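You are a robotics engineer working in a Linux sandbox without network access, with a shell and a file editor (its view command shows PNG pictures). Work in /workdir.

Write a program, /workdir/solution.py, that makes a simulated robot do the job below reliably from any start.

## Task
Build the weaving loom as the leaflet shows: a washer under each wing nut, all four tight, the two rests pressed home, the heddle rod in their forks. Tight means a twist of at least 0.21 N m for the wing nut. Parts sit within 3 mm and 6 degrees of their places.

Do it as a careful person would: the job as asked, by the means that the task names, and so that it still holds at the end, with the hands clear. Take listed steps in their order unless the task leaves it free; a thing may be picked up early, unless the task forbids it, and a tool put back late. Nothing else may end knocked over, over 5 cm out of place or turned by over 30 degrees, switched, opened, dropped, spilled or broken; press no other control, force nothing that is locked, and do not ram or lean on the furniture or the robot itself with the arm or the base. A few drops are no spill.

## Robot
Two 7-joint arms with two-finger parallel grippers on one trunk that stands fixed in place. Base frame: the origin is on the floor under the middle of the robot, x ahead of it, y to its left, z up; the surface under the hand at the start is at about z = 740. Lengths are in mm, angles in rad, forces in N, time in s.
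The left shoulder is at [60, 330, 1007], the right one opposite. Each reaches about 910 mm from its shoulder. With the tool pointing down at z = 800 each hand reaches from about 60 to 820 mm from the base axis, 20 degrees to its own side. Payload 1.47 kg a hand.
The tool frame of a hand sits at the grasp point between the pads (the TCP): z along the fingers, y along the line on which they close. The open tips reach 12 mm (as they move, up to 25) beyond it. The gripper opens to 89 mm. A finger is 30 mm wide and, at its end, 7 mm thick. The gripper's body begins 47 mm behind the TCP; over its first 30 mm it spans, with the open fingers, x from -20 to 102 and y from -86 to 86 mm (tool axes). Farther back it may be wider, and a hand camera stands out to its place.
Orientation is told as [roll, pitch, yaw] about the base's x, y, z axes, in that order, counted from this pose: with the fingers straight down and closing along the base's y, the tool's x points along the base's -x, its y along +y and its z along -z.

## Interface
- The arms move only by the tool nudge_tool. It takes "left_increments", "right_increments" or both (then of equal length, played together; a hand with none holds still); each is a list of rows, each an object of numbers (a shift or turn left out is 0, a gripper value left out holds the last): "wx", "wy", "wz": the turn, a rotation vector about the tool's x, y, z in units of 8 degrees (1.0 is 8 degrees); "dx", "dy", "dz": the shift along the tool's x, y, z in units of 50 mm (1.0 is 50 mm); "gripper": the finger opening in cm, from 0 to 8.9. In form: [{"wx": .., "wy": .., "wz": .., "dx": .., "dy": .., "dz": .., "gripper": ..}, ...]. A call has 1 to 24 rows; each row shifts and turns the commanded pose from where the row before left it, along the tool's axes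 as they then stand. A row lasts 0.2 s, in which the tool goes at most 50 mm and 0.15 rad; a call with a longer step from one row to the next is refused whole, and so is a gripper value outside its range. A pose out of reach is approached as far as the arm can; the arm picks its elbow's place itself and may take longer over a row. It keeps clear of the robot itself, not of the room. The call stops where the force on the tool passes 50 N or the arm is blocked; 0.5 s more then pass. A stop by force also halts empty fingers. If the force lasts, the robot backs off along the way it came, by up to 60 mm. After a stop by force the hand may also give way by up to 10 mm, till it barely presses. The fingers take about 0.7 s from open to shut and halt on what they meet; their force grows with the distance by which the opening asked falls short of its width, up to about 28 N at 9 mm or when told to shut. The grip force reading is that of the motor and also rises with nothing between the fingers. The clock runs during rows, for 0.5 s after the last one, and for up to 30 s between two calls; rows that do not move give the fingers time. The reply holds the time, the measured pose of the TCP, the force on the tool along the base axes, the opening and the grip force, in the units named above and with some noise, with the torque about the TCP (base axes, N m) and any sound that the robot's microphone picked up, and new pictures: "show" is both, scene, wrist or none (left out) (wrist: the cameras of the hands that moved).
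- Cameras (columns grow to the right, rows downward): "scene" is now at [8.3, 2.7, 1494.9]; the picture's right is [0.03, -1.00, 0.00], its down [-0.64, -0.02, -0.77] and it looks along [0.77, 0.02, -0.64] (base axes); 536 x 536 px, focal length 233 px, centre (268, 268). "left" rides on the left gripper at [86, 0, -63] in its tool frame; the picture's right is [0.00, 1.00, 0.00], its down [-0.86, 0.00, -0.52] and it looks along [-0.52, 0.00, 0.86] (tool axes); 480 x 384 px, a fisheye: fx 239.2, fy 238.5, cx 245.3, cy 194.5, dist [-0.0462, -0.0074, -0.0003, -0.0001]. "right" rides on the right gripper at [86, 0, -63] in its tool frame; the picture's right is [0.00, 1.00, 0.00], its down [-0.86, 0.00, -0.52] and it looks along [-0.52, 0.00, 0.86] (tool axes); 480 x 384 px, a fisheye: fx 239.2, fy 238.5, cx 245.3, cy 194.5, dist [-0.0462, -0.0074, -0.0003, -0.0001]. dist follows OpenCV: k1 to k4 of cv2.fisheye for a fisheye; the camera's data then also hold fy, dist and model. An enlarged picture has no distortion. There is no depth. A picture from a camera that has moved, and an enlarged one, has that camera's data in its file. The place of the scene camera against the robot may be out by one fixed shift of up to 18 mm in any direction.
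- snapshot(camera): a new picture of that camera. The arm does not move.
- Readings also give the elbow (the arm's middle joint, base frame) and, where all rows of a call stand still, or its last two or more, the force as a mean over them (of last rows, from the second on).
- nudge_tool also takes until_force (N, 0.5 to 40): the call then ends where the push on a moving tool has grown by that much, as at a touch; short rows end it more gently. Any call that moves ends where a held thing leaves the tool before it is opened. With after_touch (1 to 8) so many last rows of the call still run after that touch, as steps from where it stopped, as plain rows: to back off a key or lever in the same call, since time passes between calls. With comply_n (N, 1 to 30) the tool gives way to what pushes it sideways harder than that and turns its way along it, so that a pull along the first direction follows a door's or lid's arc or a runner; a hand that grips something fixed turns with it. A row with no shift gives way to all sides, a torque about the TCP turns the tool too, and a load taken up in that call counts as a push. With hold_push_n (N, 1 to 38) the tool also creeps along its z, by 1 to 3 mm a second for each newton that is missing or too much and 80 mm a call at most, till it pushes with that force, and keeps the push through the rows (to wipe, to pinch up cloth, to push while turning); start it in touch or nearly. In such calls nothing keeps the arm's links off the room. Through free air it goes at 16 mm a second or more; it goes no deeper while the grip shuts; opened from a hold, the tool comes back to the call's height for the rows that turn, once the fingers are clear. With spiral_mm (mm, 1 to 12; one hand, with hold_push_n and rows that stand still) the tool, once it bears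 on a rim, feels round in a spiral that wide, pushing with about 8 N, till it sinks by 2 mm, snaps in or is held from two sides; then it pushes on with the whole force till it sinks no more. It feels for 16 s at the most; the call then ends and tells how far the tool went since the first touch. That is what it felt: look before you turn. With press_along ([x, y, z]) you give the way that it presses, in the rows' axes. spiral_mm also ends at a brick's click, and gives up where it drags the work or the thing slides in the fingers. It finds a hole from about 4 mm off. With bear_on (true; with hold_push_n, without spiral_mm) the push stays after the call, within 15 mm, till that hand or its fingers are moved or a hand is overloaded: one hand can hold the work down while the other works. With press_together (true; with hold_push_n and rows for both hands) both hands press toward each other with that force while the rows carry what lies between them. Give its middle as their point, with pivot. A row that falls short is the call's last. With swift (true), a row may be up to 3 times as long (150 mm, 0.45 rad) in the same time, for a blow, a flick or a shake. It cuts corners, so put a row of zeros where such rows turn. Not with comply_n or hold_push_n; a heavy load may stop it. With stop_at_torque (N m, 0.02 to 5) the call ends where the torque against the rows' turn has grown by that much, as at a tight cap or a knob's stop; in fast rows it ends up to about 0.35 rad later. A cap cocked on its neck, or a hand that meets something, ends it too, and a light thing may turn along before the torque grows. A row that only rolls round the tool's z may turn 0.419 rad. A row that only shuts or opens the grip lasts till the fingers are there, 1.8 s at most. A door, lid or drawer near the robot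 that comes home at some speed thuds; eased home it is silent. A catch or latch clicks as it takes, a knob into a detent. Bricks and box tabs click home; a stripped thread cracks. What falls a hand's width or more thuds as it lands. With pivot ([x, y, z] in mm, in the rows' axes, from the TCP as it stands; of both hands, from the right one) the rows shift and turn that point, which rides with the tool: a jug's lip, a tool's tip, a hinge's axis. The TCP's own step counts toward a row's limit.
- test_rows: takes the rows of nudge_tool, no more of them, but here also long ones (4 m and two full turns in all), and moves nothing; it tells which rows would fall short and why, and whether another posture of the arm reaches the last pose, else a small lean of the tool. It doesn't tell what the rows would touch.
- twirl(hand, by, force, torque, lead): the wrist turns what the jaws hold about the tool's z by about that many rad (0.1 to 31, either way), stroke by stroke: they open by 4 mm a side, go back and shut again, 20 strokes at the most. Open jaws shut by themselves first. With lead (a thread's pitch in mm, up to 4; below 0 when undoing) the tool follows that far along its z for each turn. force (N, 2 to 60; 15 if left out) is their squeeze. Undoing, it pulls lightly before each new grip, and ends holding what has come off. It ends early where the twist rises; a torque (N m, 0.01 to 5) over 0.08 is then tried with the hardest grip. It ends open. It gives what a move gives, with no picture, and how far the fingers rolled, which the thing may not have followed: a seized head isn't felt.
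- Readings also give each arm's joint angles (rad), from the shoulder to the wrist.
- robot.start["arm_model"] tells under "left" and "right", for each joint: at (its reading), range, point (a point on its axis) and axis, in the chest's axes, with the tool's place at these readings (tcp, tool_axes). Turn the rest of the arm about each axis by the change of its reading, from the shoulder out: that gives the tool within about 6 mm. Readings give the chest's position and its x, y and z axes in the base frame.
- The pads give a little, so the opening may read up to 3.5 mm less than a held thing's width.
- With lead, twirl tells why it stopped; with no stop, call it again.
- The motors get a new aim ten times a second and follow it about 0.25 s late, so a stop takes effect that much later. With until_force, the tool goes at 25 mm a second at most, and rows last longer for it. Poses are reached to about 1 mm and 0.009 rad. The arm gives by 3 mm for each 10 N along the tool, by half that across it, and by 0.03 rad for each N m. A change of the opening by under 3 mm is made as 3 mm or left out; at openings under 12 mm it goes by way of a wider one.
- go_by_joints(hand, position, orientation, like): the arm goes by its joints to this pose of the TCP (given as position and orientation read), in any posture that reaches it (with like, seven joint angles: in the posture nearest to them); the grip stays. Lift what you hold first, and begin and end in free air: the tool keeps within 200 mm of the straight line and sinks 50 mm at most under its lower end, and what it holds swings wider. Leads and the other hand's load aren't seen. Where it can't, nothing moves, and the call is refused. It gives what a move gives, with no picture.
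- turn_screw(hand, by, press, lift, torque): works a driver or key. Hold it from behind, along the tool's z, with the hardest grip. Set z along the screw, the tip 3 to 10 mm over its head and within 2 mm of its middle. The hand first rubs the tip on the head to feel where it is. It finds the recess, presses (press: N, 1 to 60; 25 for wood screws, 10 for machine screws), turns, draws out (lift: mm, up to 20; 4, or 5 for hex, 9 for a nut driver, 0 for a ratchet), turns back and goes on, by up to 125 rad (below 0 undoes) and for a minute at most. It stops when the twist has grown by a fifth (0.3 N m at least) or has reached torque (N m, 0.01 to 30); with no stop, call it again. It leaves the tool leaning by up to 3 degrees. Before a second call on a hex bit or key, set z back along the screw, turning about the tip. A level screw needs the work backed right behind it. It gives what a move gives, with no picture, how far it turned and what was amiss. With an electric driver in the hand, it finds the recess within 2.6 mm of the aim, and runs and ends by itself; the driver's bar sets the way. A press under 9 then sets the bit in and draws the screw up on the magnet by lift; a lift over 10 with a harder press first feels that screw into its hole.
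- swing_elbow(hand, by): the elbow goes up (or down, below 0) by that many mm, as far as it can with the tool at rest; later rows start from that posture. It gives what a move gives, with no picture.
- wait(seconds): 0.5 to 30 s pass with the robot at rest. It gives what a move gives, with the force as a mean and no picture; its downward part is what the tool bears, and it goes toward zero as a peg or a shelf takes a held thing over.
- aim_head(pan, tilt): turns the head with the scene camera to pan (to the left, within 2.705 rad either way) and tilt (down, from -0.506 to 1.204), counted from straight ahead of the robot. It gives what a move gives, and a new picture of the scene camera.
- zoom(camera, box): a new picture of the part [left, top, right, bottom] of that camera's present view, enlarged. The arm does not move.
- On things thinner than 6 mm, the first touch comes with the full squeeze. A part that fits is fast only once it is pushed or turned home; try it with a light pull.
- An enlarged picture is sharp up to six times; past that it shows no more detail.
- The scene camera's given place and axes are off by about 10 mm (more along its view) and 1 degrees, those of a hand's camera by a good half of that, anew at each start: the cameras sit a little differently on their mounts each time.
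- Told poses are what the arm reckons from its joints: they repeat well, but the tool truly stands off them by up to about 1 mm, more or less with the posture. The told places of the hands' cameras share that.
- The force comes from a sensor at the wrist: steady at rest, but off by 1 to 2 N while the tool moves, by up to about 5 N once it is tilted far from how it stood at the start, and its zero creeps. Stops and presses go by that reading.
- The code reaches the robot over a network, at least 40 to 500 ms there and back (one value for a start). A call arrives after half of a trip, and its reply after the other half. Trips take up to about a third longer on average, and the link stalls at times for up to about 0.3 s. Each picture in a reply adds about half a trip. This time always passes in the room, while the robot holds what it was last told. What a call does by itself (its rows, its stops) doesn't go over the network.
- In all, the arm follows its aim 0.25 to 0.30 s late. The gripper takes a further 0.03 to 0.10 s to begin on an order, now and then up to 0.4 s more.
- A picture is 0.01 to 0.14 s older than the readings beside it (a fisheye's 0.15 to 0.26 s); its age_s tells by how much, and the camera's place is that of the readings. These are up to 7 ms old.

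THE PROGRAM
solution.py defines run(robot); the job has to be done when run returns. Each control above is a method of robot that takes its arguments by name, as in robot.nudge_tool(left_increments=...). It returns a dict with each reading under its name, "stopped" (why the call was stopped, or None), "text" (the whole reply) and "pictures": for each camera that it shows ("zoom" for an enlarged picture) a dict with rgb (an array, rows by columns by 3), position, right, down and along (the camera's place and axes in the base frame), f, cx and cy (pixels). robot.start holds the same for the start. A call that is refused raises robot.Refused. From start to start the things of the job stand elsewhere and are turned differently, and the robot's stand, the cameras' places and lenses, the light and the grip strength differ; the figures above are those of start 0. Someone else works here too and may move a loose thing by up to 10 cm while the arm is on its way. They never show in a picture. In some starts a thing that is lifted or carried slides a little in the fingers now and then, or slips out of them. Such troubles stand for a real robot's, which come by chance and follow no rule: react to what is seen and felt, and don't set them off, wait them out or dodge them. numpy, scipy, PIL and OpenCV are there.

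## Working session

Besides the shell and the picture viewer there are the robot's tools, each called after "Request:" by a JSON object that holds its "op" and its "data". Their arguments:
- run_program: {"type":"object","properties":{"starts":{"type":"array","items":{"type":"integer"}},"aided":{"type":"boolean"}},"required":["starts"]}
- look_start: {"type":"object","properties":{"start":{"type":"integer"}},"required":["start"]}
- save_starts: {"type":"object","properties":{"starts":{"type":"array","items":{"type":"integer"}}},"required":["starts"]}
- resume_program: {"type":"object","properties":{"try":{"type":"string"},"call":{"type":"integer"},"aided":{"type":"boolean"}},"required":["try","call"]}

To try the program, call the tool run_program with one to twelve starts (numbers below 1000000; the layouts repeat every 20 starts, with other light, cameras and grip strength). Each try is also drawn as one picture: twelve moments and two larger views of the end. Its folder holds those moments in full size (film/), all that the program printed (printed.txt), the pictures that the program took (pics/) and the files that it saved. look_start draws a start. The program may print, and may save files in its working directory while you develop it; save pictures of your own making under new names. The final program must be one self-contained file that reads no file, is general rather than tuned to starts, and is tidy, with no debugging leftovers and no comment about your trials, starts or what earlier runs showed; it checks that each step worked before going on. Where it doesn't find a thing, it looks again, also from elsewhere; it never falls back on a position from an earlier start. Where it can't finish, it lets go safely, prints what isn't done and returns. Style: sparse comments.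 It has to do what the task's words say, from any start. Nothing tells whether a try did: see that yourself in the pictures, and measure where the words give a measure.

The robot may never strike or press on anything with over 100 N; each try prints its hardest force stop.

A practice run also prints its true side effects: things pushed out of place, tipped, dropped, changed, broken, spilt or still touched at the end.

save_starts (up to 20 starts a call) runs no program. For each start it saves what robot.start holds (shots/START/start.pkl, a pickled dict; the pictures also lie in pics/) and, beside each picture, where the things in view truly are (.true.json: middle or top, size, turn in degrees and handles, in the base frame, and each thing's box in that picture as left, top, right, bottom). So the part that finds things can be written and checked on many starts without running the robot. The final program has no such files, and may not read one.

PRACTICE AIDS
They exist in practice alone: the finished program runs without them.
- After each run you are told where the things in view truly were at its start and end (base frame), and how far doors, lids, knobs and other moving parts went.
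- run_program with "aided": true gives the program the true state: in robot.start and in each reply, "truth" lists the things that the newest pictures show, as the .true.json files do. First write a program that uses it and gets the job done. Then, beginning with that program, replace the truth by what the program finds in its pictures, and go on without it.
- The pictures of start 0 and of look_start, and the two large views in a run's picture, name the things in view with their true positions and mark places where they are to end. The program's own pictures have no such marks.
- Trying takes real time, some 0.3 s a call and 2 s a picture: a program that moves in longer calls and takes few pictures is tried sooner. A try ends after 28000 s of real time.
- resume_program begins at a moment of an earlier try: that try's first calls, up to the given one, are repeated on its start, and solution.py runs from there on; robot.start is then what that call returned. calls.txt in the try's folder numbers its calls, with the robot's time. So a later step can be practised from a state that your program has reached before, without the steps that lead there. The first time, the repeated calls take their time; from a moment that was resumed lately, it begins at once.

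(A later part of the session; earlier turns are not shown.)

Request:
{"op": "run_program", "data": {"starts": [220,222,223,224,226,227,228,231,232,235,237,238]}}

```text
start 220: the program ran to its end; ended at 1997 s after 1065 calls; force stops 0; side effects: none; picture: runs/026_start220/film.png
truly, at the start (base frame, mm): loom rail middle [660.0, 229.0, 773.0], turned 11.0 degrees; warp beam middle [659.0, 385.0, 761.0], turned 0.0 degrees; warp beam middle [706.0, 442.0, 761.0], turned -178.0 degrees; steel washer middle [569.0, -125.0, 758.0], turned -90.0 degrees; steel washer middle [629.0, -125.0, 758.0], turned -90.0 degrees; steel washer middle [689.0, -125.0, 758.0], turned -90.0 degrees; steel washer middle [749.0, -125.0, 758.0], turned -90.0 degrees; heddle rod middle [679.0, -67.0, 760.0], turned -90.0 degrees; heddle rest middle [765.0, -304.0, 757.0], turned 51.0 degrees; heddle rest middle [793.0, -139.0, 757.0], turned -25.0 degrees; wing nut middle [741.0, -238.0, 755.0], turned -52.0 degrees; wing nut middle [627.0, -328.0, 748.0], turned -5.0 degrees; wing nut middle [691.0, -229.0, 754.0], turned 126.0 degrees; wing nut middle [738.0, -177.0, 754.0], turned -174.0 degrees; loom rail middle [594.0, 55.0, 773.0], turned 33.0 degrees; work board middle [689.0, 120.0, 751.0], turned -90.0 degrees
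truly, at the end (base frame, mm): loom rail middle [536.0, 220.0, 773.0], turned 89.0 degrees; warp beam middle [628.0, 100.0, 781.0], turned -1.0 degrees; warp beam middle [630.0, 336.0, 781.0], turned 179.0 degrees; steel washer middle [721.0, 335.0, 786.0], turned -83.0 degrees; steel washer middle [538.0, 337.0, 786.0], turned -61.0 degrees; steel washer middle [587.0, 94.0, 750.0], turned -37.0 degrees; steel washer middle [719.0, 99.0, 786.0], turned -95.0 degrees; heddle rod middle [679.0, -67.0, 760.0], turned -90.0 degrees; heddle rest middle [765.0, -304.0, 757.0], turned 51.0 degrees; heddle rest middle [793.0, -139.0, 757.0], turned -25.0 degrees; wing nut middle [741.0, -238.0, 755.0], turned -52.0 degrees; wing nut middle [453.0, 20.0, 746.0], turned 136.0 degrees; wing nut middle [691.0, -229.0, 754.0], turned 126.0 degrees; wing nut middle [738.0, -177.0, 754.0], turned -174.0 degrees; loom rail middle [720.0, 217.0, 773.0], turned 89.0 degrees; pompom kit box middle [344.0, -659.0, 758.0], turned 3.0 degrees
left: put on washer 4, screw on wing nut 1, screw on wing nut 2, screw on wing nut 3, screw on wing nut 4, set in rest 1, set in rest 2, lay the heddle rod in the forks

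start 222: the program ran to its end; ended at 983 s after 774 calls; force stops 0; side effects: none; picture: runs/026_start222/film.png
truly, at the start (base frame, mm): loom rail middle [703.0, 205.0, 773.0], turned -134.0 degrees; warp beam middle [609.0, 435.0, 761.0], turned 0.0 degrees; warp beam middle [539.0, 526.0, 761.0], turned -153.0 degrees; steel washer middle [519.0, -75.0, 758.0], turned -90.0 degrees; steel washer middle [579.0, -75.0, 758.0], turned -90.0 degrees; heddle rod middle [629.0, -17.0, 760.0], turned -90.0 degrees; heddle rest middle [569.0, -253.0, 757.0], turned -81.0 degrees; heddle rest middle [719.0, -219.0, 757.0], turned 34.0 degrees; wing nut middle [505.0, -239.0, 755.0], turned -16.0 degrees; wing nut middle [648.0, -246.0, 754.0], turned 71.0 degrees; wing nut middle [734.0, -144.0, 754.0], turned 151.0 degrees; wing nut middle [574.0, -143.0, 754.0], turned 73.0 degrees; loom rail middle [510.0, 265.0, 773.0], turned 105.0 degrees; work board middle [639.0, 170.0, 751.0], turned -90.0 degrees
truly, at the end (base frame, mm): loom rail middle [677.0, 200.0, 773.0], turned 90.0 degrees; warp beam middle [585.0, 318.0, 781.0], turned 0.0 degrees; warp beam middle [585.0, 83.0, 781.0], turned 180.0 degrees; steel washer middle [676.0, 318.0, 786.0], turned -85.0 degrees; steel washer middle [493.0, 319.0, 786.0], turned -91.0 degrees; heddle rod middle [629.0, -17.0, 760.0], turned -90.0 degrees; heddle rest middle [569.0, -253.0, 757.0], turned -81.0 degrees; heddle rest middle [719.0, -219.0, 757.0], turned 34.0 degrees; wing nut middle [505.0, -239.0, 755.0], turned -16.0 degrees; wing nut middle [648.0, -246.0, 754.0], turned 71.0 degrees; wing nut middle [734.0, -144.0, 754.0], turned 151.0 degrees; wing nut middle [677.0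, 318.0, 800.0], turned 106.0 degrees; loom rail middle [493.0, 201.0, 773.0], turned 90.0 degrees; pompom kit box middle [294.0, -609.0, 758.0], turned 3.0 degrees; label feeder middle [535.0, -664.0, 777.0], turned -90.0 degrees; yarn skein middle [299.0, -699.0, 759.0], turned 4.0 degrees
left: screw on wing nut 1, screw on wing nut 2, screw on wing nut 3, screw on wing nut 4, set in rest 1, set in rest 2, lay the heddle rod in the forks

start 223: the program ran to its end; ended at 1686 s after 1242 calls; force stops 0; side effects: none; picture: runs/026_start223/film.png
truly, at the start (base frame, mm): loom rail middle [766.0, 282.0, 773.0], turned -126.0 degrees; warp beam middle [659.0, 435.0, 761.0], turned 0.0 degrees; warp beam middle [702.0, 522.0, 761.0], turned -170.0 degrees; steel washer middle [569.0, -75.0, 758.0], turned -90.0 degrees; heddle rod middle [679.0, -17.0, 760.0], turned -90.0 degrees; heddle rest middle [745.0, -212.0, 757.0], turned -7.0 degrees; heddle rest middle [686.0, -170.0, 757.0], turned -111.0 degrees; wing nut middle [618.0, -292.0, 746.0], turned 16.0 degrees; wing nut middle [727.0, -259.0, 754.0], turned -118.0 degrees; wing nut middle [550.0, -141.0, 754.0], turned 115.0 degrees; wing nut middle [780.0, -121.0, 754.0], turned -138.0 degrees; loom rail middle [570.0, 215.0, 773.0], turned 61.0 degrees; work board middle [689.0, 170.0, 751.0], turned -90.0 degrees
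truly, at the end (base frame, mm): loom rail middle [725.0, 232.0, 773.0], turned -89.0 degrees; warp beam middle [631.0, 348.0, 781.0], turned 2.0 degrees; warp beam middle [634.0, 112.0, 781.0], turned -179.0 degrees; steel washer middle [723.0, 350.0, 786.0], turned -90.0 degrees; steel washer middle [540.0, 346.0, 786.0], turned -87.0 degrees; heddle rod middle [679.0, -17.0, 760.0], turned -90.0 degrees; heddle rest middle [745.0, -212.0, 757.0], turned -7.0 degrees; heddle rest middle [686.0, -170.0, 757.0], turned -111.0 degrees; wing nut middle [618.0, -292.0, 746.0], turned 16.0 degrees; wing nut middle [727.0, -259.0, 754.0], turned -118.0 degrees; wing nut middle [550.0, -141.0, 754.0], turned 115.0 degrees; wing nut middle [724.0, 350.0, 795.0], turned -60.0 degrees; loom rail middle [541.0, 228.0, 773.0], turned 90.0 degrees; pompom kit box middle [344.0, -609.0, 758.0], turned 3.0 degrees; yarn skein middle [349.0, -699.0, 759.0], turned 4.0 degrees; label feeder middle [585.0, -664.0, 777.0], turned -90.0 degrees
left: check the frame, tighten wing nut 1, screw on wing nut 2, screw on wing nut 3, screw on wing nut 4, set in rest 1, set in rest 2, lay the heddle rod in the forks

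start 224: the program ran to its end; ended at 29 s after 30 calls; force stops 0; side effects: none; picture: runs/026_start224/film.png
truly, at the start (base frame, mm): loom rail middle [691.0, 200.0, 773.0], turned 65.0 degrees; warp beam middle [548.0, 437.0, 761.0], turned 7.0 degrees; warp beam middle [647.0, 590.0, 761.0], turned 11.0 degrees; steel washer middle [519.0, -75.0, 758.0], turned -90.0 degrees; steel washer middle [579.0, -75.0, 758.0], turned -90.0 degrees; steel washer middle [639.0, -75.0, 758.0], turned -90.0 degrees; heddle rod middle [629.0, -17.0, 760.0], turned -90.0 degrees; heddle rest middle [573.0, -138.0, 757.0], turned 159.0 degrees; heddle rest middle [636.0, -283.0, 753.0], turned -170.0 degrees; wing nut middle [520.0, -189.0, 755.0], turned -175.0 degrees; wing nut middle [508.0, -262.0, 754.0], turned 131.0 degrees; wing nut middle [691.0, -251.0, 754.0], turned 41.0 degrees; wing nut middle [564.0, -259.0, 755.0], turned 95.0 degrees; loom rail middle [544.0, 170.0, 773.0], turned -90.0 degrees; work board middle [639.0, 170.0, 751.0], turned -90.0 degrees
truly, at the end (base frame, mm): loom rail middle [691.0, 200.0, 773.0], turned 65.0 degrees; warp beam middle [548.0, 437.0, 761.0], turned 7.0 degrees; warp beam middle [647.0, 590.0, 761.0], turned 11.0 degrees; steel washer middle [519.0, -75.0, 758.0], turned -90.0 degrees; steel washer middle [579.0, -75.0, 758.0], turned -90.0 degrees; steel washer middle [639.0, -75.0, 758.0], turned -90.0 degrees; steel washer middle [699.0, -75.0, 758.0], turned -90.0 degrees; heddle rod middle [629.0, -17.0, 760.0], turned -90.0 degrees; heddle rest middle [573.0, -138.0, 757.0], turned 159.0 degrees; heddle rest middle [636.0, -283.0, 753.0], turned -170.0 degrees; wing nut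 middle [520.0, -189.0, 755.0], turned -175.0 degrees; wing nut middle [508.0, -262.0, 754.0], turned 131.0 degrees; wing nut middle [691.0, -251.0, 754.0], turned 41.0 degrees; wing nut middle [564.0, -259.0, 755.0], turned 95.0 degrees; loom rail middle [544.0, 170.0, 773.0], turned -90.0 degrees; work board middle [639.0, 170.0, 751.0], turned -90.0 degrees
CRASH AttributeError: 'NoneType' object has no attribute 'wall'

start 226: the program ran to its end; ended at 1635 s after 959 calls; force stops 1, the hardest at 50 N; side effects: none; picture: runs/026_start226/film.png
truly, at the start (base frame, mm): loom rail middle [639.0, 265.0, 773.0], turned 0.0 degrees; warp beam middle [651.0, 317.0, 761.0], turned 180.0 degrees; warp beam middle [583.0, 472.0, 761.0], turned -167.0 degrees; steel washer middle [519.0, -175.0, 758.0], turned -90.0 degrees; steel washer middle [579.0, -175.0, 758.0], turned -90.0 degrees; steel washer middle [639.0, -175.0, 758.0], turned -90.0 degrees; steel washer middle [699.0, -175.0, 758.0], turned -90.0 degrees; heddle rod middle [629.0, -117.0, 760.0], turned -90.0 degrees; heddle rest middle [576.0, -240.0, 757.0], turned 133.0 degrees; heddle rest middle [588.0, -317.0, 757.0], turned 12.0 degrees; wing nut middle [671.0, -357.0, 755.0], turned 60.0 degrees; wing nut middle [742.0, -216.0, 754.0], turned -79.0 degrees; wing nut middle [714.0, -266.0, 754.0], turned 171.0 degrees; wing nut middle [487.0, -262.0, 754.0], turned 166.0 degrees; loom rail middle [542.0, 125.0, 773.0], turned 28.0 degrees; work board middle [639.0, 70.0, 751.0], turned -90.0 degrees
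truly, at the end (base frame, mm): loom rail middle [681.0, 104.0, 773.0], turned -92.0 degrees; warp beam middle [594.0, 226.0, 781.0], turned 178.0 degrees; warp beam middle [585.0, -10.0, 781.0], turned 178.0 degrees; steel washer middle [686.0, 222.0, 786.0], turned -101.0 degrees; steel washer middle [493.0, -6.0, 786.0], turned -88.0 degrees; steel washer middle [676.0, -15.0, 786.0], turned -82.0 degrees; heddle rod middle [629.0, -117.0, 760.0], turned -90.0 degrees; heddle rest middle [576.0, -240.0, 757.0], turned 133.0 degrees; heddle rest middle [588.0, -317.0, 757.0], turned 12.0 degrees; wing nut middle [686.0, 222.0, 795.0], turned 72.0 degrees; wing nut middle [715.0, -266.0, 754.0], turned 169.0 degrees; wing nut middle [677.0, -14.0, 801.0], turned -47.0 degrees; loom rail middle [498.0, 112.0, 773.0], turned -92.0 degrees; pompom kit box middle [294.0, -709.0, 758.0], turned 3.0 degrees; label feeder middle [535.0, -764.0, 777.0], turned -90.0 degrees; yarn skein middle [299.0, -799.0, 759.0], turned 4.0 degrees
left: screw on wing nut 2, screw on wing nut 3, screw on wing nut 4, set in rest 1, set in rest 2, lay the heddle rod in the forks

start 227: the program ran to its end; ended at 1173 s after 863 calls; force stops 0; side effects: none; picture: runs/026_start227/film.png
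truly, at the start (base frame, mm): loom rail middle [622.0, 230.0, 773.0], turned 91.0 degrees; warp beam middle [655.0, 586.0, 761.0], turned -7.0 degrees; warp beam middle [675.0, 461.0, 761.0], turned -37.0 degrees; steel washer middle [519.0, -75.0, 758.0], turned -90.0 degrees; steel washer middle [579.0, -75.0, 758.0], turned -90.0 degrees; steel washer middle [639.0, -75.0, 758.0], turned -90.0 degrees; heddle rod middle [629.0, -17.0, 760.0], turned -90.0 degrees; heddle rest middle [608.0, -267.0, 757.0], turned 167.0 degrees; heddle rest middle [607.0, -235.0, 774.0], turned 167.0 degrees; wing nut middle [664.0, -278.0, 747.0], turned -99.0 degrees; wing nut middle [746.0, -116.0, 755.0], turned -30.0 degrees; wing nut middle [731.0, -185.0, 754.0], turned -126.0 degrees; wing nut middle [706.0, -233.0, 754.0], turned -86.0 degrees; loom rail middle [468.0, 177.0, 773.0], turned -136.0 degrees; work board middle [639.0, 170.0, 751.0], turned -90.0 degrees
truly, at the end (base frame, mm): loom rail middle [676.0, 197.0, 773.0], turned -90.0 degrees; warp beam middle [583.0, 315.0, 781.0], turned 0.0 degrees; warp beam middle [584.0, 79.0, 781.0], turned 0.0 degrees; steel washer middle [491.0, 315.0, 786.0], turned -102.0 degrees; steel washer middle [675.0, 314.0, 786.0], turned -83.0 degrees; steel washer middle [676.0, 79.0, 786.0], turned -96.0 degrees; heddle rod middle [629.0, -17.0, 760.0], turned -90.0 degrees; heddle rest middle [608.0, -267.0, 757.0], turned 167.0 degrees; heddle rest middle [607.0, -236.0, 774.0], turned 167.0 degrees; wing nut middle [664.0, -278.0, 747.0], turned -99.0 degrees; wing nut middle [395.0, 41.0, 746.0], turned 4.0 degrees; wing nut middle [675.0, 315.0, 799.0], turned -75.0 degrees; wing nut middle [706.0, -233.0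, 754.0], turned -86.0 degrees; loom rail middle [492.0, 198.0, 773.0], turned -90.0 degrees; pompom kit box middle [294.0, -609.0, 758.0], turned 3.0 degrees; label feeder middle [535.0, -664.0, 777.0], turned -90.0 degrees
left: screw on wing nut 1, screw on wing nut 2, screw on wing nut 3, screw on wing nut 4, set in rest 1, set in rest 2, lay the heddle rod in the forks

start 228: the program ran to its end; ended at 2204 s after 1320 calls; force stops 0; side effects: none; picture: runs/026_start228/film.png
truly, at the start (base frame, mm): loom rail middle [647.0, 184.0, 773.0], turned 171.0 degrees; warp beam middle [609.0, 285.0, 761.0], turned 0.0 degrees; warp beam middle [580.0, 398.0, 761.0], turned 176.0 degrees; steel washer middle [519.0, -225.0, 758.0], turned -90.0 degrees; steel washer middle [579.0, -225.0, 758.0], turned -90.0 degrees; steel washer middle [639.0, -225.0, 758.0], turned -90.0 degrees; steel washer middle [699.0, -225.0, 758.0], turned -90.0 degrees; heddle rod middle [629.0, -167.0, 760.0], turned -90.0 degrees; heddle rest middle [657.0, -353.0, 776.0], turned 86.0 degrees; heddle rest middle [698.0, -386.0, 757.0], turned -47.0 degrees; wing nut middle [605.0, -385.0, 754.0], turned -9.0 degrees; wing nut middle [696.0, -328.0, 755.0], turned 107.0 degrees; wing nut middle [741.0, -341.0, 754.0], turned 156.0 degrees; wing nut middle [507.0, -430.0, 747.0], turned -141.0 degrees; loom rail middle [468.0, 23.0, 773.0], turned 160.0 degrees; work board middle [639.0, 20.0, 751.0], turned -90.0 degrees
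truly, at the end (base frame, mm): loom rail middle [689.0, 31.0, 773.0], turned -111.0 degrees; warp beam middle [644.0, 174.0, 781.0], turned -21.0 degrees; warp beam middle [561.0, -47.0, 781.0], turned -21.0 degrees; steel washer middle [731.0, 141.0, 786.0], turned -119.0 degrees; steel washer middle [647.0, -79.0, 786.0], turned -109.0 degrees; steel washer middle [474.0, -14.0, 786.0], turned -108.0 degrees; steel washer middle [558.0, 206.0, 786.0], turned -105.0 degrees; heddle rod middle [603.0, 63.0, 797.0], turned -110.0 degrees; heddle rest middle [689.0, 31.0, 782.0], turned -111.0 degrees; heddle rest middle [516.0, 96.0, 782.0], turned 69.0 degrees; wing nut middle [731.0, 141.0, 795.0], turned 45.0 degrees; wing nut middle [558.0, 207.0, 795.0], turned -121.0 degrees; wing nut middle [647.0, -79.0, 795.0], turned 89.0 degrees; wing nut middle [474.0, -14.0, 795.0], turned 30.0 degrees; loom rail middle [516.0, 96.0, 773.0], turned 69.0 degrees; pompom kit box middle [294.0, -759.0, 758.0], turned 3.0 degrees
left:

start 231: the program ran to its end; ended at 1545 s after 967 calls; force stops 0; side effects: none; picture: runs/026_start231/film.png
truly, at the start (base frame, mm): loom rail middle [692.0, 120.0, 773.0], turned -87.0 degrees; warp beam middle [659.0, 335.0, 761.0], turned 0.0 degrees; warp beam middle [612.0, 478.0, 761.0], turned -50.0 degrees; steel washer middle [569.0, -175.0, 758.0], turned -90.0 degrees; heddle rod middle [679.0, -117.0, 760.0], turned -90.0 degrees; heddle rest middle [559.0, -302.0, 776.0], turned 71.0 degrees; heddle rest middle [622.0, -253.0, 757.0], turned -109.0 degrees; wing nut middle [632.0, -367.0, 752.0], turned 101.0 degrees; wing nut middle [752.0, -316.0, 754.0], turned 131.0 degrees; wing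 nut middle [641.0, -301.0, 754.0], turned 4.0 degrees; loom rail middle [523.0, 66.0, 773.0], turned -115.0 degrees
truly, at the end (base frame, mm): loom rail middle [700.0, 159.0, 773.0], turned 80.0 degrees; warp beam middle [589.0, 60.0, 781.0], turned 169.0 degrees; warp beam middle [632.0, 292.0, 781.0], turned -11.0 degrees; steel washer middle [699.0, 269.0, 786.0], turned -96.0 degrees; steel washer middle [542.0, 309.0, 786.0], turned 35.0 degrees; heddle rod middle [679.0, -117.0, 760.0], turned -90.0 degrees; heddle rest middle [375.0, -129.0, 748.0], turned -135.0 degrees; heddle rest middle [375.0, 22.0, 748.0], turned 0.0 degrees; wing nut middle [456.0, -29.0, 745.0], turned 139.0 degrees; wing nut middle [752.0, -316.0, 754.0], turned 131.0 degrees; wing nut middle [641.0, -301.0, 754.0], turned 4.0 degrees; loom rail middle [521.0, 193.0, 773.0], turned -100.0 degrees; pompom kit box middle [344.0, -709.0, 758.0], turned 3.0 degrees; yarn skein middle [349.0, -799.0, 759.0], turned 4.0 degrees; label feeder middle [585.0, -764.0, 777.0], turned -90.0 degrees; yarn skein middle [349.0, -884.0, 759.0], turned 1.0 degrees
left: put on washer 4, screw on wing nut 1, screw on wing nut 2, screw on wing nut 3, screw on wing nut 4, set in rest 1, set in rest 2, lay the heddle rod in the forks

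start 232: the program ran to its end; ended at 1715 s after 1075 calls; force stops 0; side effects: none; picture: runs/026_start232/film.png
truly, at the start (base frame, mm): loom rail middle [639.0, 265.0, 773.0], turned 0.0 degrees; warp beam middle [641.0, 331.0, 761.0], turned 9.0 degrees; warp beam middle [564.0, 488.0, 761.0], turned 86.0 degrees; steel washer middle [519.0, -175.0, 758.0], turned -90.0 degrees; heddle rod middle [629.0, -117.0, 760.0], turned -90.0 degrees; heddle rest middle [523.0, -261.0, 757.0], turned 161.0 degrees; heddle rest middle [617.0, -352.0, 757.0], turned 58.0 degrees; wing nut middle [718.0, -269.0, 755.0], turned -125.0 degrees; wing nut middle [739.0, -209.0, 754.0], turned -133.0 degrees; wing nut middle [607.0, -294.0, 754.0], turned -101.0 degrees; wing nut middle [696.0, -357.0, 754.0], turned -126.0 degrees; loom rail middle [509.0, 65.0, 773.0], turned 123.0 degrees; work board middle [639.0, 70.0, 751.0], turned -90.0 degrees
truly, at the end (base frame, mm): loom rail middle [598.0, -40.0, 773.0], turned -81.0 degrees; warp beam middle [502.0, 24.0, 781.0], turned 35.0 degrees; warp beam middle [547.0, -97.0, 781.0], turned -40.0 degrees; steel washer middle [578.0, 76.0, 786.0], turned -59.0 degrees; steel washer middle [379.0, -114.0, 741.0], turned -98.0 degrees; steel washer middle [477.0, -37.0, 786.0], turned -131.0 degrees; steel washer middle [616.0, -156.0, 786.0], turned -132.0 degrees; heddle rod middle [606.0, -258.0, 760.0], turned 78.0 degrees; heddle rest middle [519.0, -284.0, 757.0], turned 155.0 degrees; heddle rest middle [617.0, -363.0, 757.0], turned 58.0 degrees; wing nut middle [717.0, -281.0, 755.0], turned -119.0 degrees; wing nut middle [363.0, 51.0, 746.0], turned 140.0 degrees; wing nut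 middle [608.0, -305.0, 755.0], turned -102.0 degrees; wing nut middle [578.0, 77.0, 795.0], turned -166.0 degrees; loom rail middle [494.0, 79.0, 773.0], turned 82.0 degrees; pompom kit box middle [294.0, -709.0, 758.0], turned 3.0 degrees
left: check the frame, screw on wing nut 1, screw on wing nut 2, screw on wing nut 3, screw on wing nut 4, set in rest 1, set in rest 2, lay the heddle rod in the forks

start 235: the program ran to its end; ended at 2503 s after 1586 calls; force stops 4, the hardest at 50 N; side effects: none; picture: runs/026_start235/film.png
truly, at the start (base frame, mm): loom rail middle [719.0, 211.0, 773.0], turned 110.0 degrees; warp beam middle [643.0, 435.0, 761.0], turned -4.0 degrees; warp beam middle [563.0, 574.0, 761.0], turned 166.0 degrees; steel washer middle [519.0, -75.0, 758.0], turned -90.0 degrees; steel washer middle [579.0, -75.0, 758.0], turned -90.0 degrees; steel washer middle [639.0, -75.0, 758.0], turned -90.0 degrees; heddle rod middle [629.0, -17.0, 760.0], turned -90.0 degrees; heddle rest middle [645.0, -258.0, 757.0], turned -113.0 degrees; heddle rest middle [742.0, -214.0, 757.0], turned 0.0 degrees; wing nut middle [540.0, -265.0, 753.0], turned 31.0 degrees; wing nut middle [707.0, -118.0, 754.0], turned 3.0 degrees; wing nut middle [507.0, -155.0, 754.0], turned -118.0 degrees; wing nut middle [682.0, -176.0, 754.0], turned -20.0 degrees; loom rail middle [465.0, 78.0, 773.0], turned -18.0 degrees; work board middle [639.0, 170.0, 751.0], turned -90.0 degrees
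truly, at the end (base frame, mm): loom rail middle [677.0, 200.0, 773.0], turned -90.0 degrees; warp beam middle [584.0, 318.0, 781.0], turned 0.0 degrees; warp beam middle [585.0, 82.0, 781.0], turned -180.0 degrees; steel washer middle [492.0, 317.0, 786.0], turned -87.0 degrees; steel washer middle [676.0, 319.0, 786.0], turned -90.0 degrees; steel washer middle [677.0, 82.0, 786.0], turned -95.0 degrees; heddle rod middle [629.0, -17.0, 760.0], turned -90.0 degrees; heddle rest middle [645.0, -258.0, 757.0], turned -113.0 degrees; heddle rest middle [742.0, -214.0, 757.0], turned 0.0 degrees; wing nut middle [677.0, 82.0, 795.0], turned 53.0 degrees; wing nut middle [676.0, 318.0, 795.0], turned 119.0 degrees; wing nut middle [492.0, 317.0, 795.0], turned 55.0 degrees; wing nut middle [493.0, 81.0, 795.0], turned -55.0 degrees; loom rail middle [493.0, 199.0, 773.0], turned 90.0 degrees; work board middle [639.0, 170.0, 751.0], turned -90.0 degrees; pompom kit box middle [294.0, -609.0, 758.0], turned 3.0 degrees
CRASH RuntimeError: dev time limit

start 237: the program ran to its end; ended at 2201 s after 1458 calls; force stops 2, the hardest at 50 N; side effects: none; picture: runs/026_start237/film.png
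truly, at the start (base frame, mm): loom rail middle [668.0, 154.0, 773.0], turned -70.0 degrees; warp beam middle [609.0, 335.0, 761.0], turned 0.0 degrees; warp beam middle [558.0, 465.0, 761.0], turned -17.0 degrees; steel washer middle [519.0, -175.0, 758.0], turned -90.0 degrees; heddle rod middle [629.0, -117.0, 760.0], turned -90.0 degrees; heddle rest middle [551.0, -358.0, 757.0], turned -37.0 degrees; heddle rest middle [644.0, -385.0, 753.0], turned 153.0 degrees; wing nut middle [689.0, -233.0, 755.0], turned -22.0 degrees; wing nut middle [551.0, -249.0, 754.0], turned 152.0 degrees; wing nut middle [732.0, -293.0, 754.0], turned -141.0 degrees; loom rail middle [452.0, 92.0, 772.0], turned 159.0 degrees; work board middle [639.0, 70.0, 751.0], turned -90.0 degrees
truly, at the end (base frame, mm): loom rail middle [404.0, -166.0, 769.0], turned -51.0 degrees; warp beam middle [397.0, -214.0, 778.0], turned -29.0 degrees; warp beam middle [264.0, -137.0, 773.0], turned 44.0 degrees; steel washer middle [330.0, -73.0, 778.0], turned -67.0 degrees; steel washer middle [477.0, -258.0, 788.0], turned -114.0 degrees; steel washer middle [318.0, -169.0, 778.0], turned -120.0 degrees; steel washer middle [279.0, -258.0, 741.0], turned -8.0 degrees; heddle rod middle [657.0, -285.0, 760.0], turned 118.0 degrees; heddle rest middle [562.0, -396.0, 757.0], turned -36.0 degrees; heddle rest middle [654.0, -425.0, 753.0], turned 163.0 degrees; wing nut middle [708.0, -283.0, 754.0], turned -14.0 degrees; wing nut middle [329.0, -73.0, 787.0], turned -4.0 degrees; wing nut middle [741.0, -320.0, 755.0], turned -133.0 degrees; loom rail middle [226.0, -95.0, 764.0], turned 141.0 degrees; pompom kit box middle [294.0, -709.0, 758.0], turned 3.0 degrees; label feeder middle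 [535.0, -764.0, 777.0], turned -90.0 degrees
left: check the frame, screw on wing nut 1, screw on wing nut 2, screw on wing nut 3, screw on wing nut 4, set in rest 1, set in rest 2, lay the heddle rod in the forks

start 238: the program ran to its end; ended at 2293 s after 1143 calls; force stops 0; side effects: none; picture: runs/026_start238/film.png
truly, at the start (base frame, mm): loom rail middle [689.0, 315.0, 773.0], turned 0.0 degrees; warp beam middle [689.0, 543.0, 761.0], turned -18.0 degrees; warp beam middle [673.0, 426.0, 761.0], turned -5.0 degrees; steel washer middle [569.0, -125.0, 758.0], turned -90.0 degrees; heddle rod middle [679.0, -67.0, 760.0], turned -90.0 degrees; heddle rest middle [620.0, -230.0, 757.0], turned -24.0 degrees; heddle rest middle [779.0, -228.0, 757.0], turned -25.0 degrees; wing nut middle [537.0, -228.0, 755.0], turned -24.0 degrees; wing nut middle [745.0, -171.0, 754.0], turned 151.0 degrees; wing nut middle [633.0, -308.0, 755.0], turned 30.0 degrees; wing nut middle [583.0, -179.0, 754.0], turned 180.0 degrees; loom rail middle [555.0, 66.0, 773.0], turned -3.0 degrees; work board middle [689.0, 120.0, 751.0], turned -90.0 degrees
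truly, at the end (base frame, mm): loom rail middle [722.0, 206.0, 773.0], turned 80.0 degrees; warp beam middle [653.0, 338.0, 781.0], turned -10.0 degrees; warp beam middle [611.0, 106.0, 781.0], turned -10.0 degrees; steel washer middle [743.0, 322.0, 786.0], turned -98.0 degrees; steel washer middle [562.0, 354.0, 786.0], turned -108.0 degrees; heddle rod middle [632.0, 222.0, 797.0], turned 80.0 degrees; heddle rest middle [722.0, 206.0, 782.0], turned 80.0 degrees; heddle rest middle [542.0, 238.0, 782.0], turned 80.0 degrees; wing nut middle [520.0, 121.0, 795.0], turned -168.0 degrees; wing nut middle [563.0, 354.0, 795.0], turned 77.0 degrees; wing nut middle [743.0, 322.0, 795.0], turned -105.0 degrees; wing nut middle [702.0, 89.0, 795.0], turned 48.0 degrees; loom rail middle [542.0, 238.0, 773.0], turned 80.0 degrees; pompom kit box middle [344.0, -659.0, 758.0], turned 3.0 degrees; yarn skein middle [349.0, -749.0, 759.0], turned 4.0 degrees; label feeder middle [585.0, -714.0, 777.0], turned -90.0 degrees
left:
```

```bash
cd /workdir; ls; wc -l *.py; ls runs | tail -15
```

```text
__pycache__
base.py
bench.py
build.sh
cal1.py
cal2.py
cal3.py
cal4.py
cal5.py
dev.py
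devfit.py
devview.py
dry.py
ed.py
fing.py
fit_nut.py
fit_rest.py
geom.py
hand.py
job.py
kin.py
lf
lg
mk.sh
mont.py
old
parts.py
pics
plan.py
prog.py
prog_w.py
prog_x.py
runs
see.py
shots
showlog.py
solution.py
start0
t_arm.py
t_aud.py
t_aud2.py
t_cal.py
t_col.py
t_d.py
t_det.py
t_mos.py
t_nut.py
t_pin.py
t_plan.py
t_prof.py
t_ref.py
t_refit.py
t_reg.py
t_rest.sh
t_roll.py
t_shear.py
t_show.py
t_sight.py
t_st.py
tmp
work.py
    63 base.py
   217 bench.py
    25 cal1.py
    25 cal2.py
    16 cal3.py
    26 cal4.py
    27 cal5.py
   153 dev.py
    71 devfit.py
    25 devview.py
   118 dry.py
     4 ed.py
    24 fing.py
    33 fit_nut.py
    37 fit_rest.py
   330 geom.py
   324 hand.py
   550 job.py
    23 kin.py
    18 mont.py
   118 parts.py
   257 plan.py
     7 prog.py
    43 prog_w.py
    41 prog_x.py
   139 see.py
    14 showlog.py
  2385 solution.py
    18 t_arm.py
    18 t_aud.py
    15 t_aud2.py
    22 t_cal.py
    34 t_col.py
    10 t_d.py
    45 t_det.py
    30 t_mos.py
    15 t_nut.py
    17 t_pin.py
    24 t_plan.py
     7 t_prof.py
    14 t_ref.py
    35 t_refit.py
    19 t_reg.py
     9 t_roll.py
    12 t_shear.py
     6 t_show.py
    28 t_sight.py
    23 t_st.py
   297 work.py
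  5811 total
025_start209
025_start210
025_start211
026_start220
026_start222
026_start223
026_start224
026_start226
026_start227
026_start228
026_start231
026_start232
026_start235
026_start237
026_start238
```

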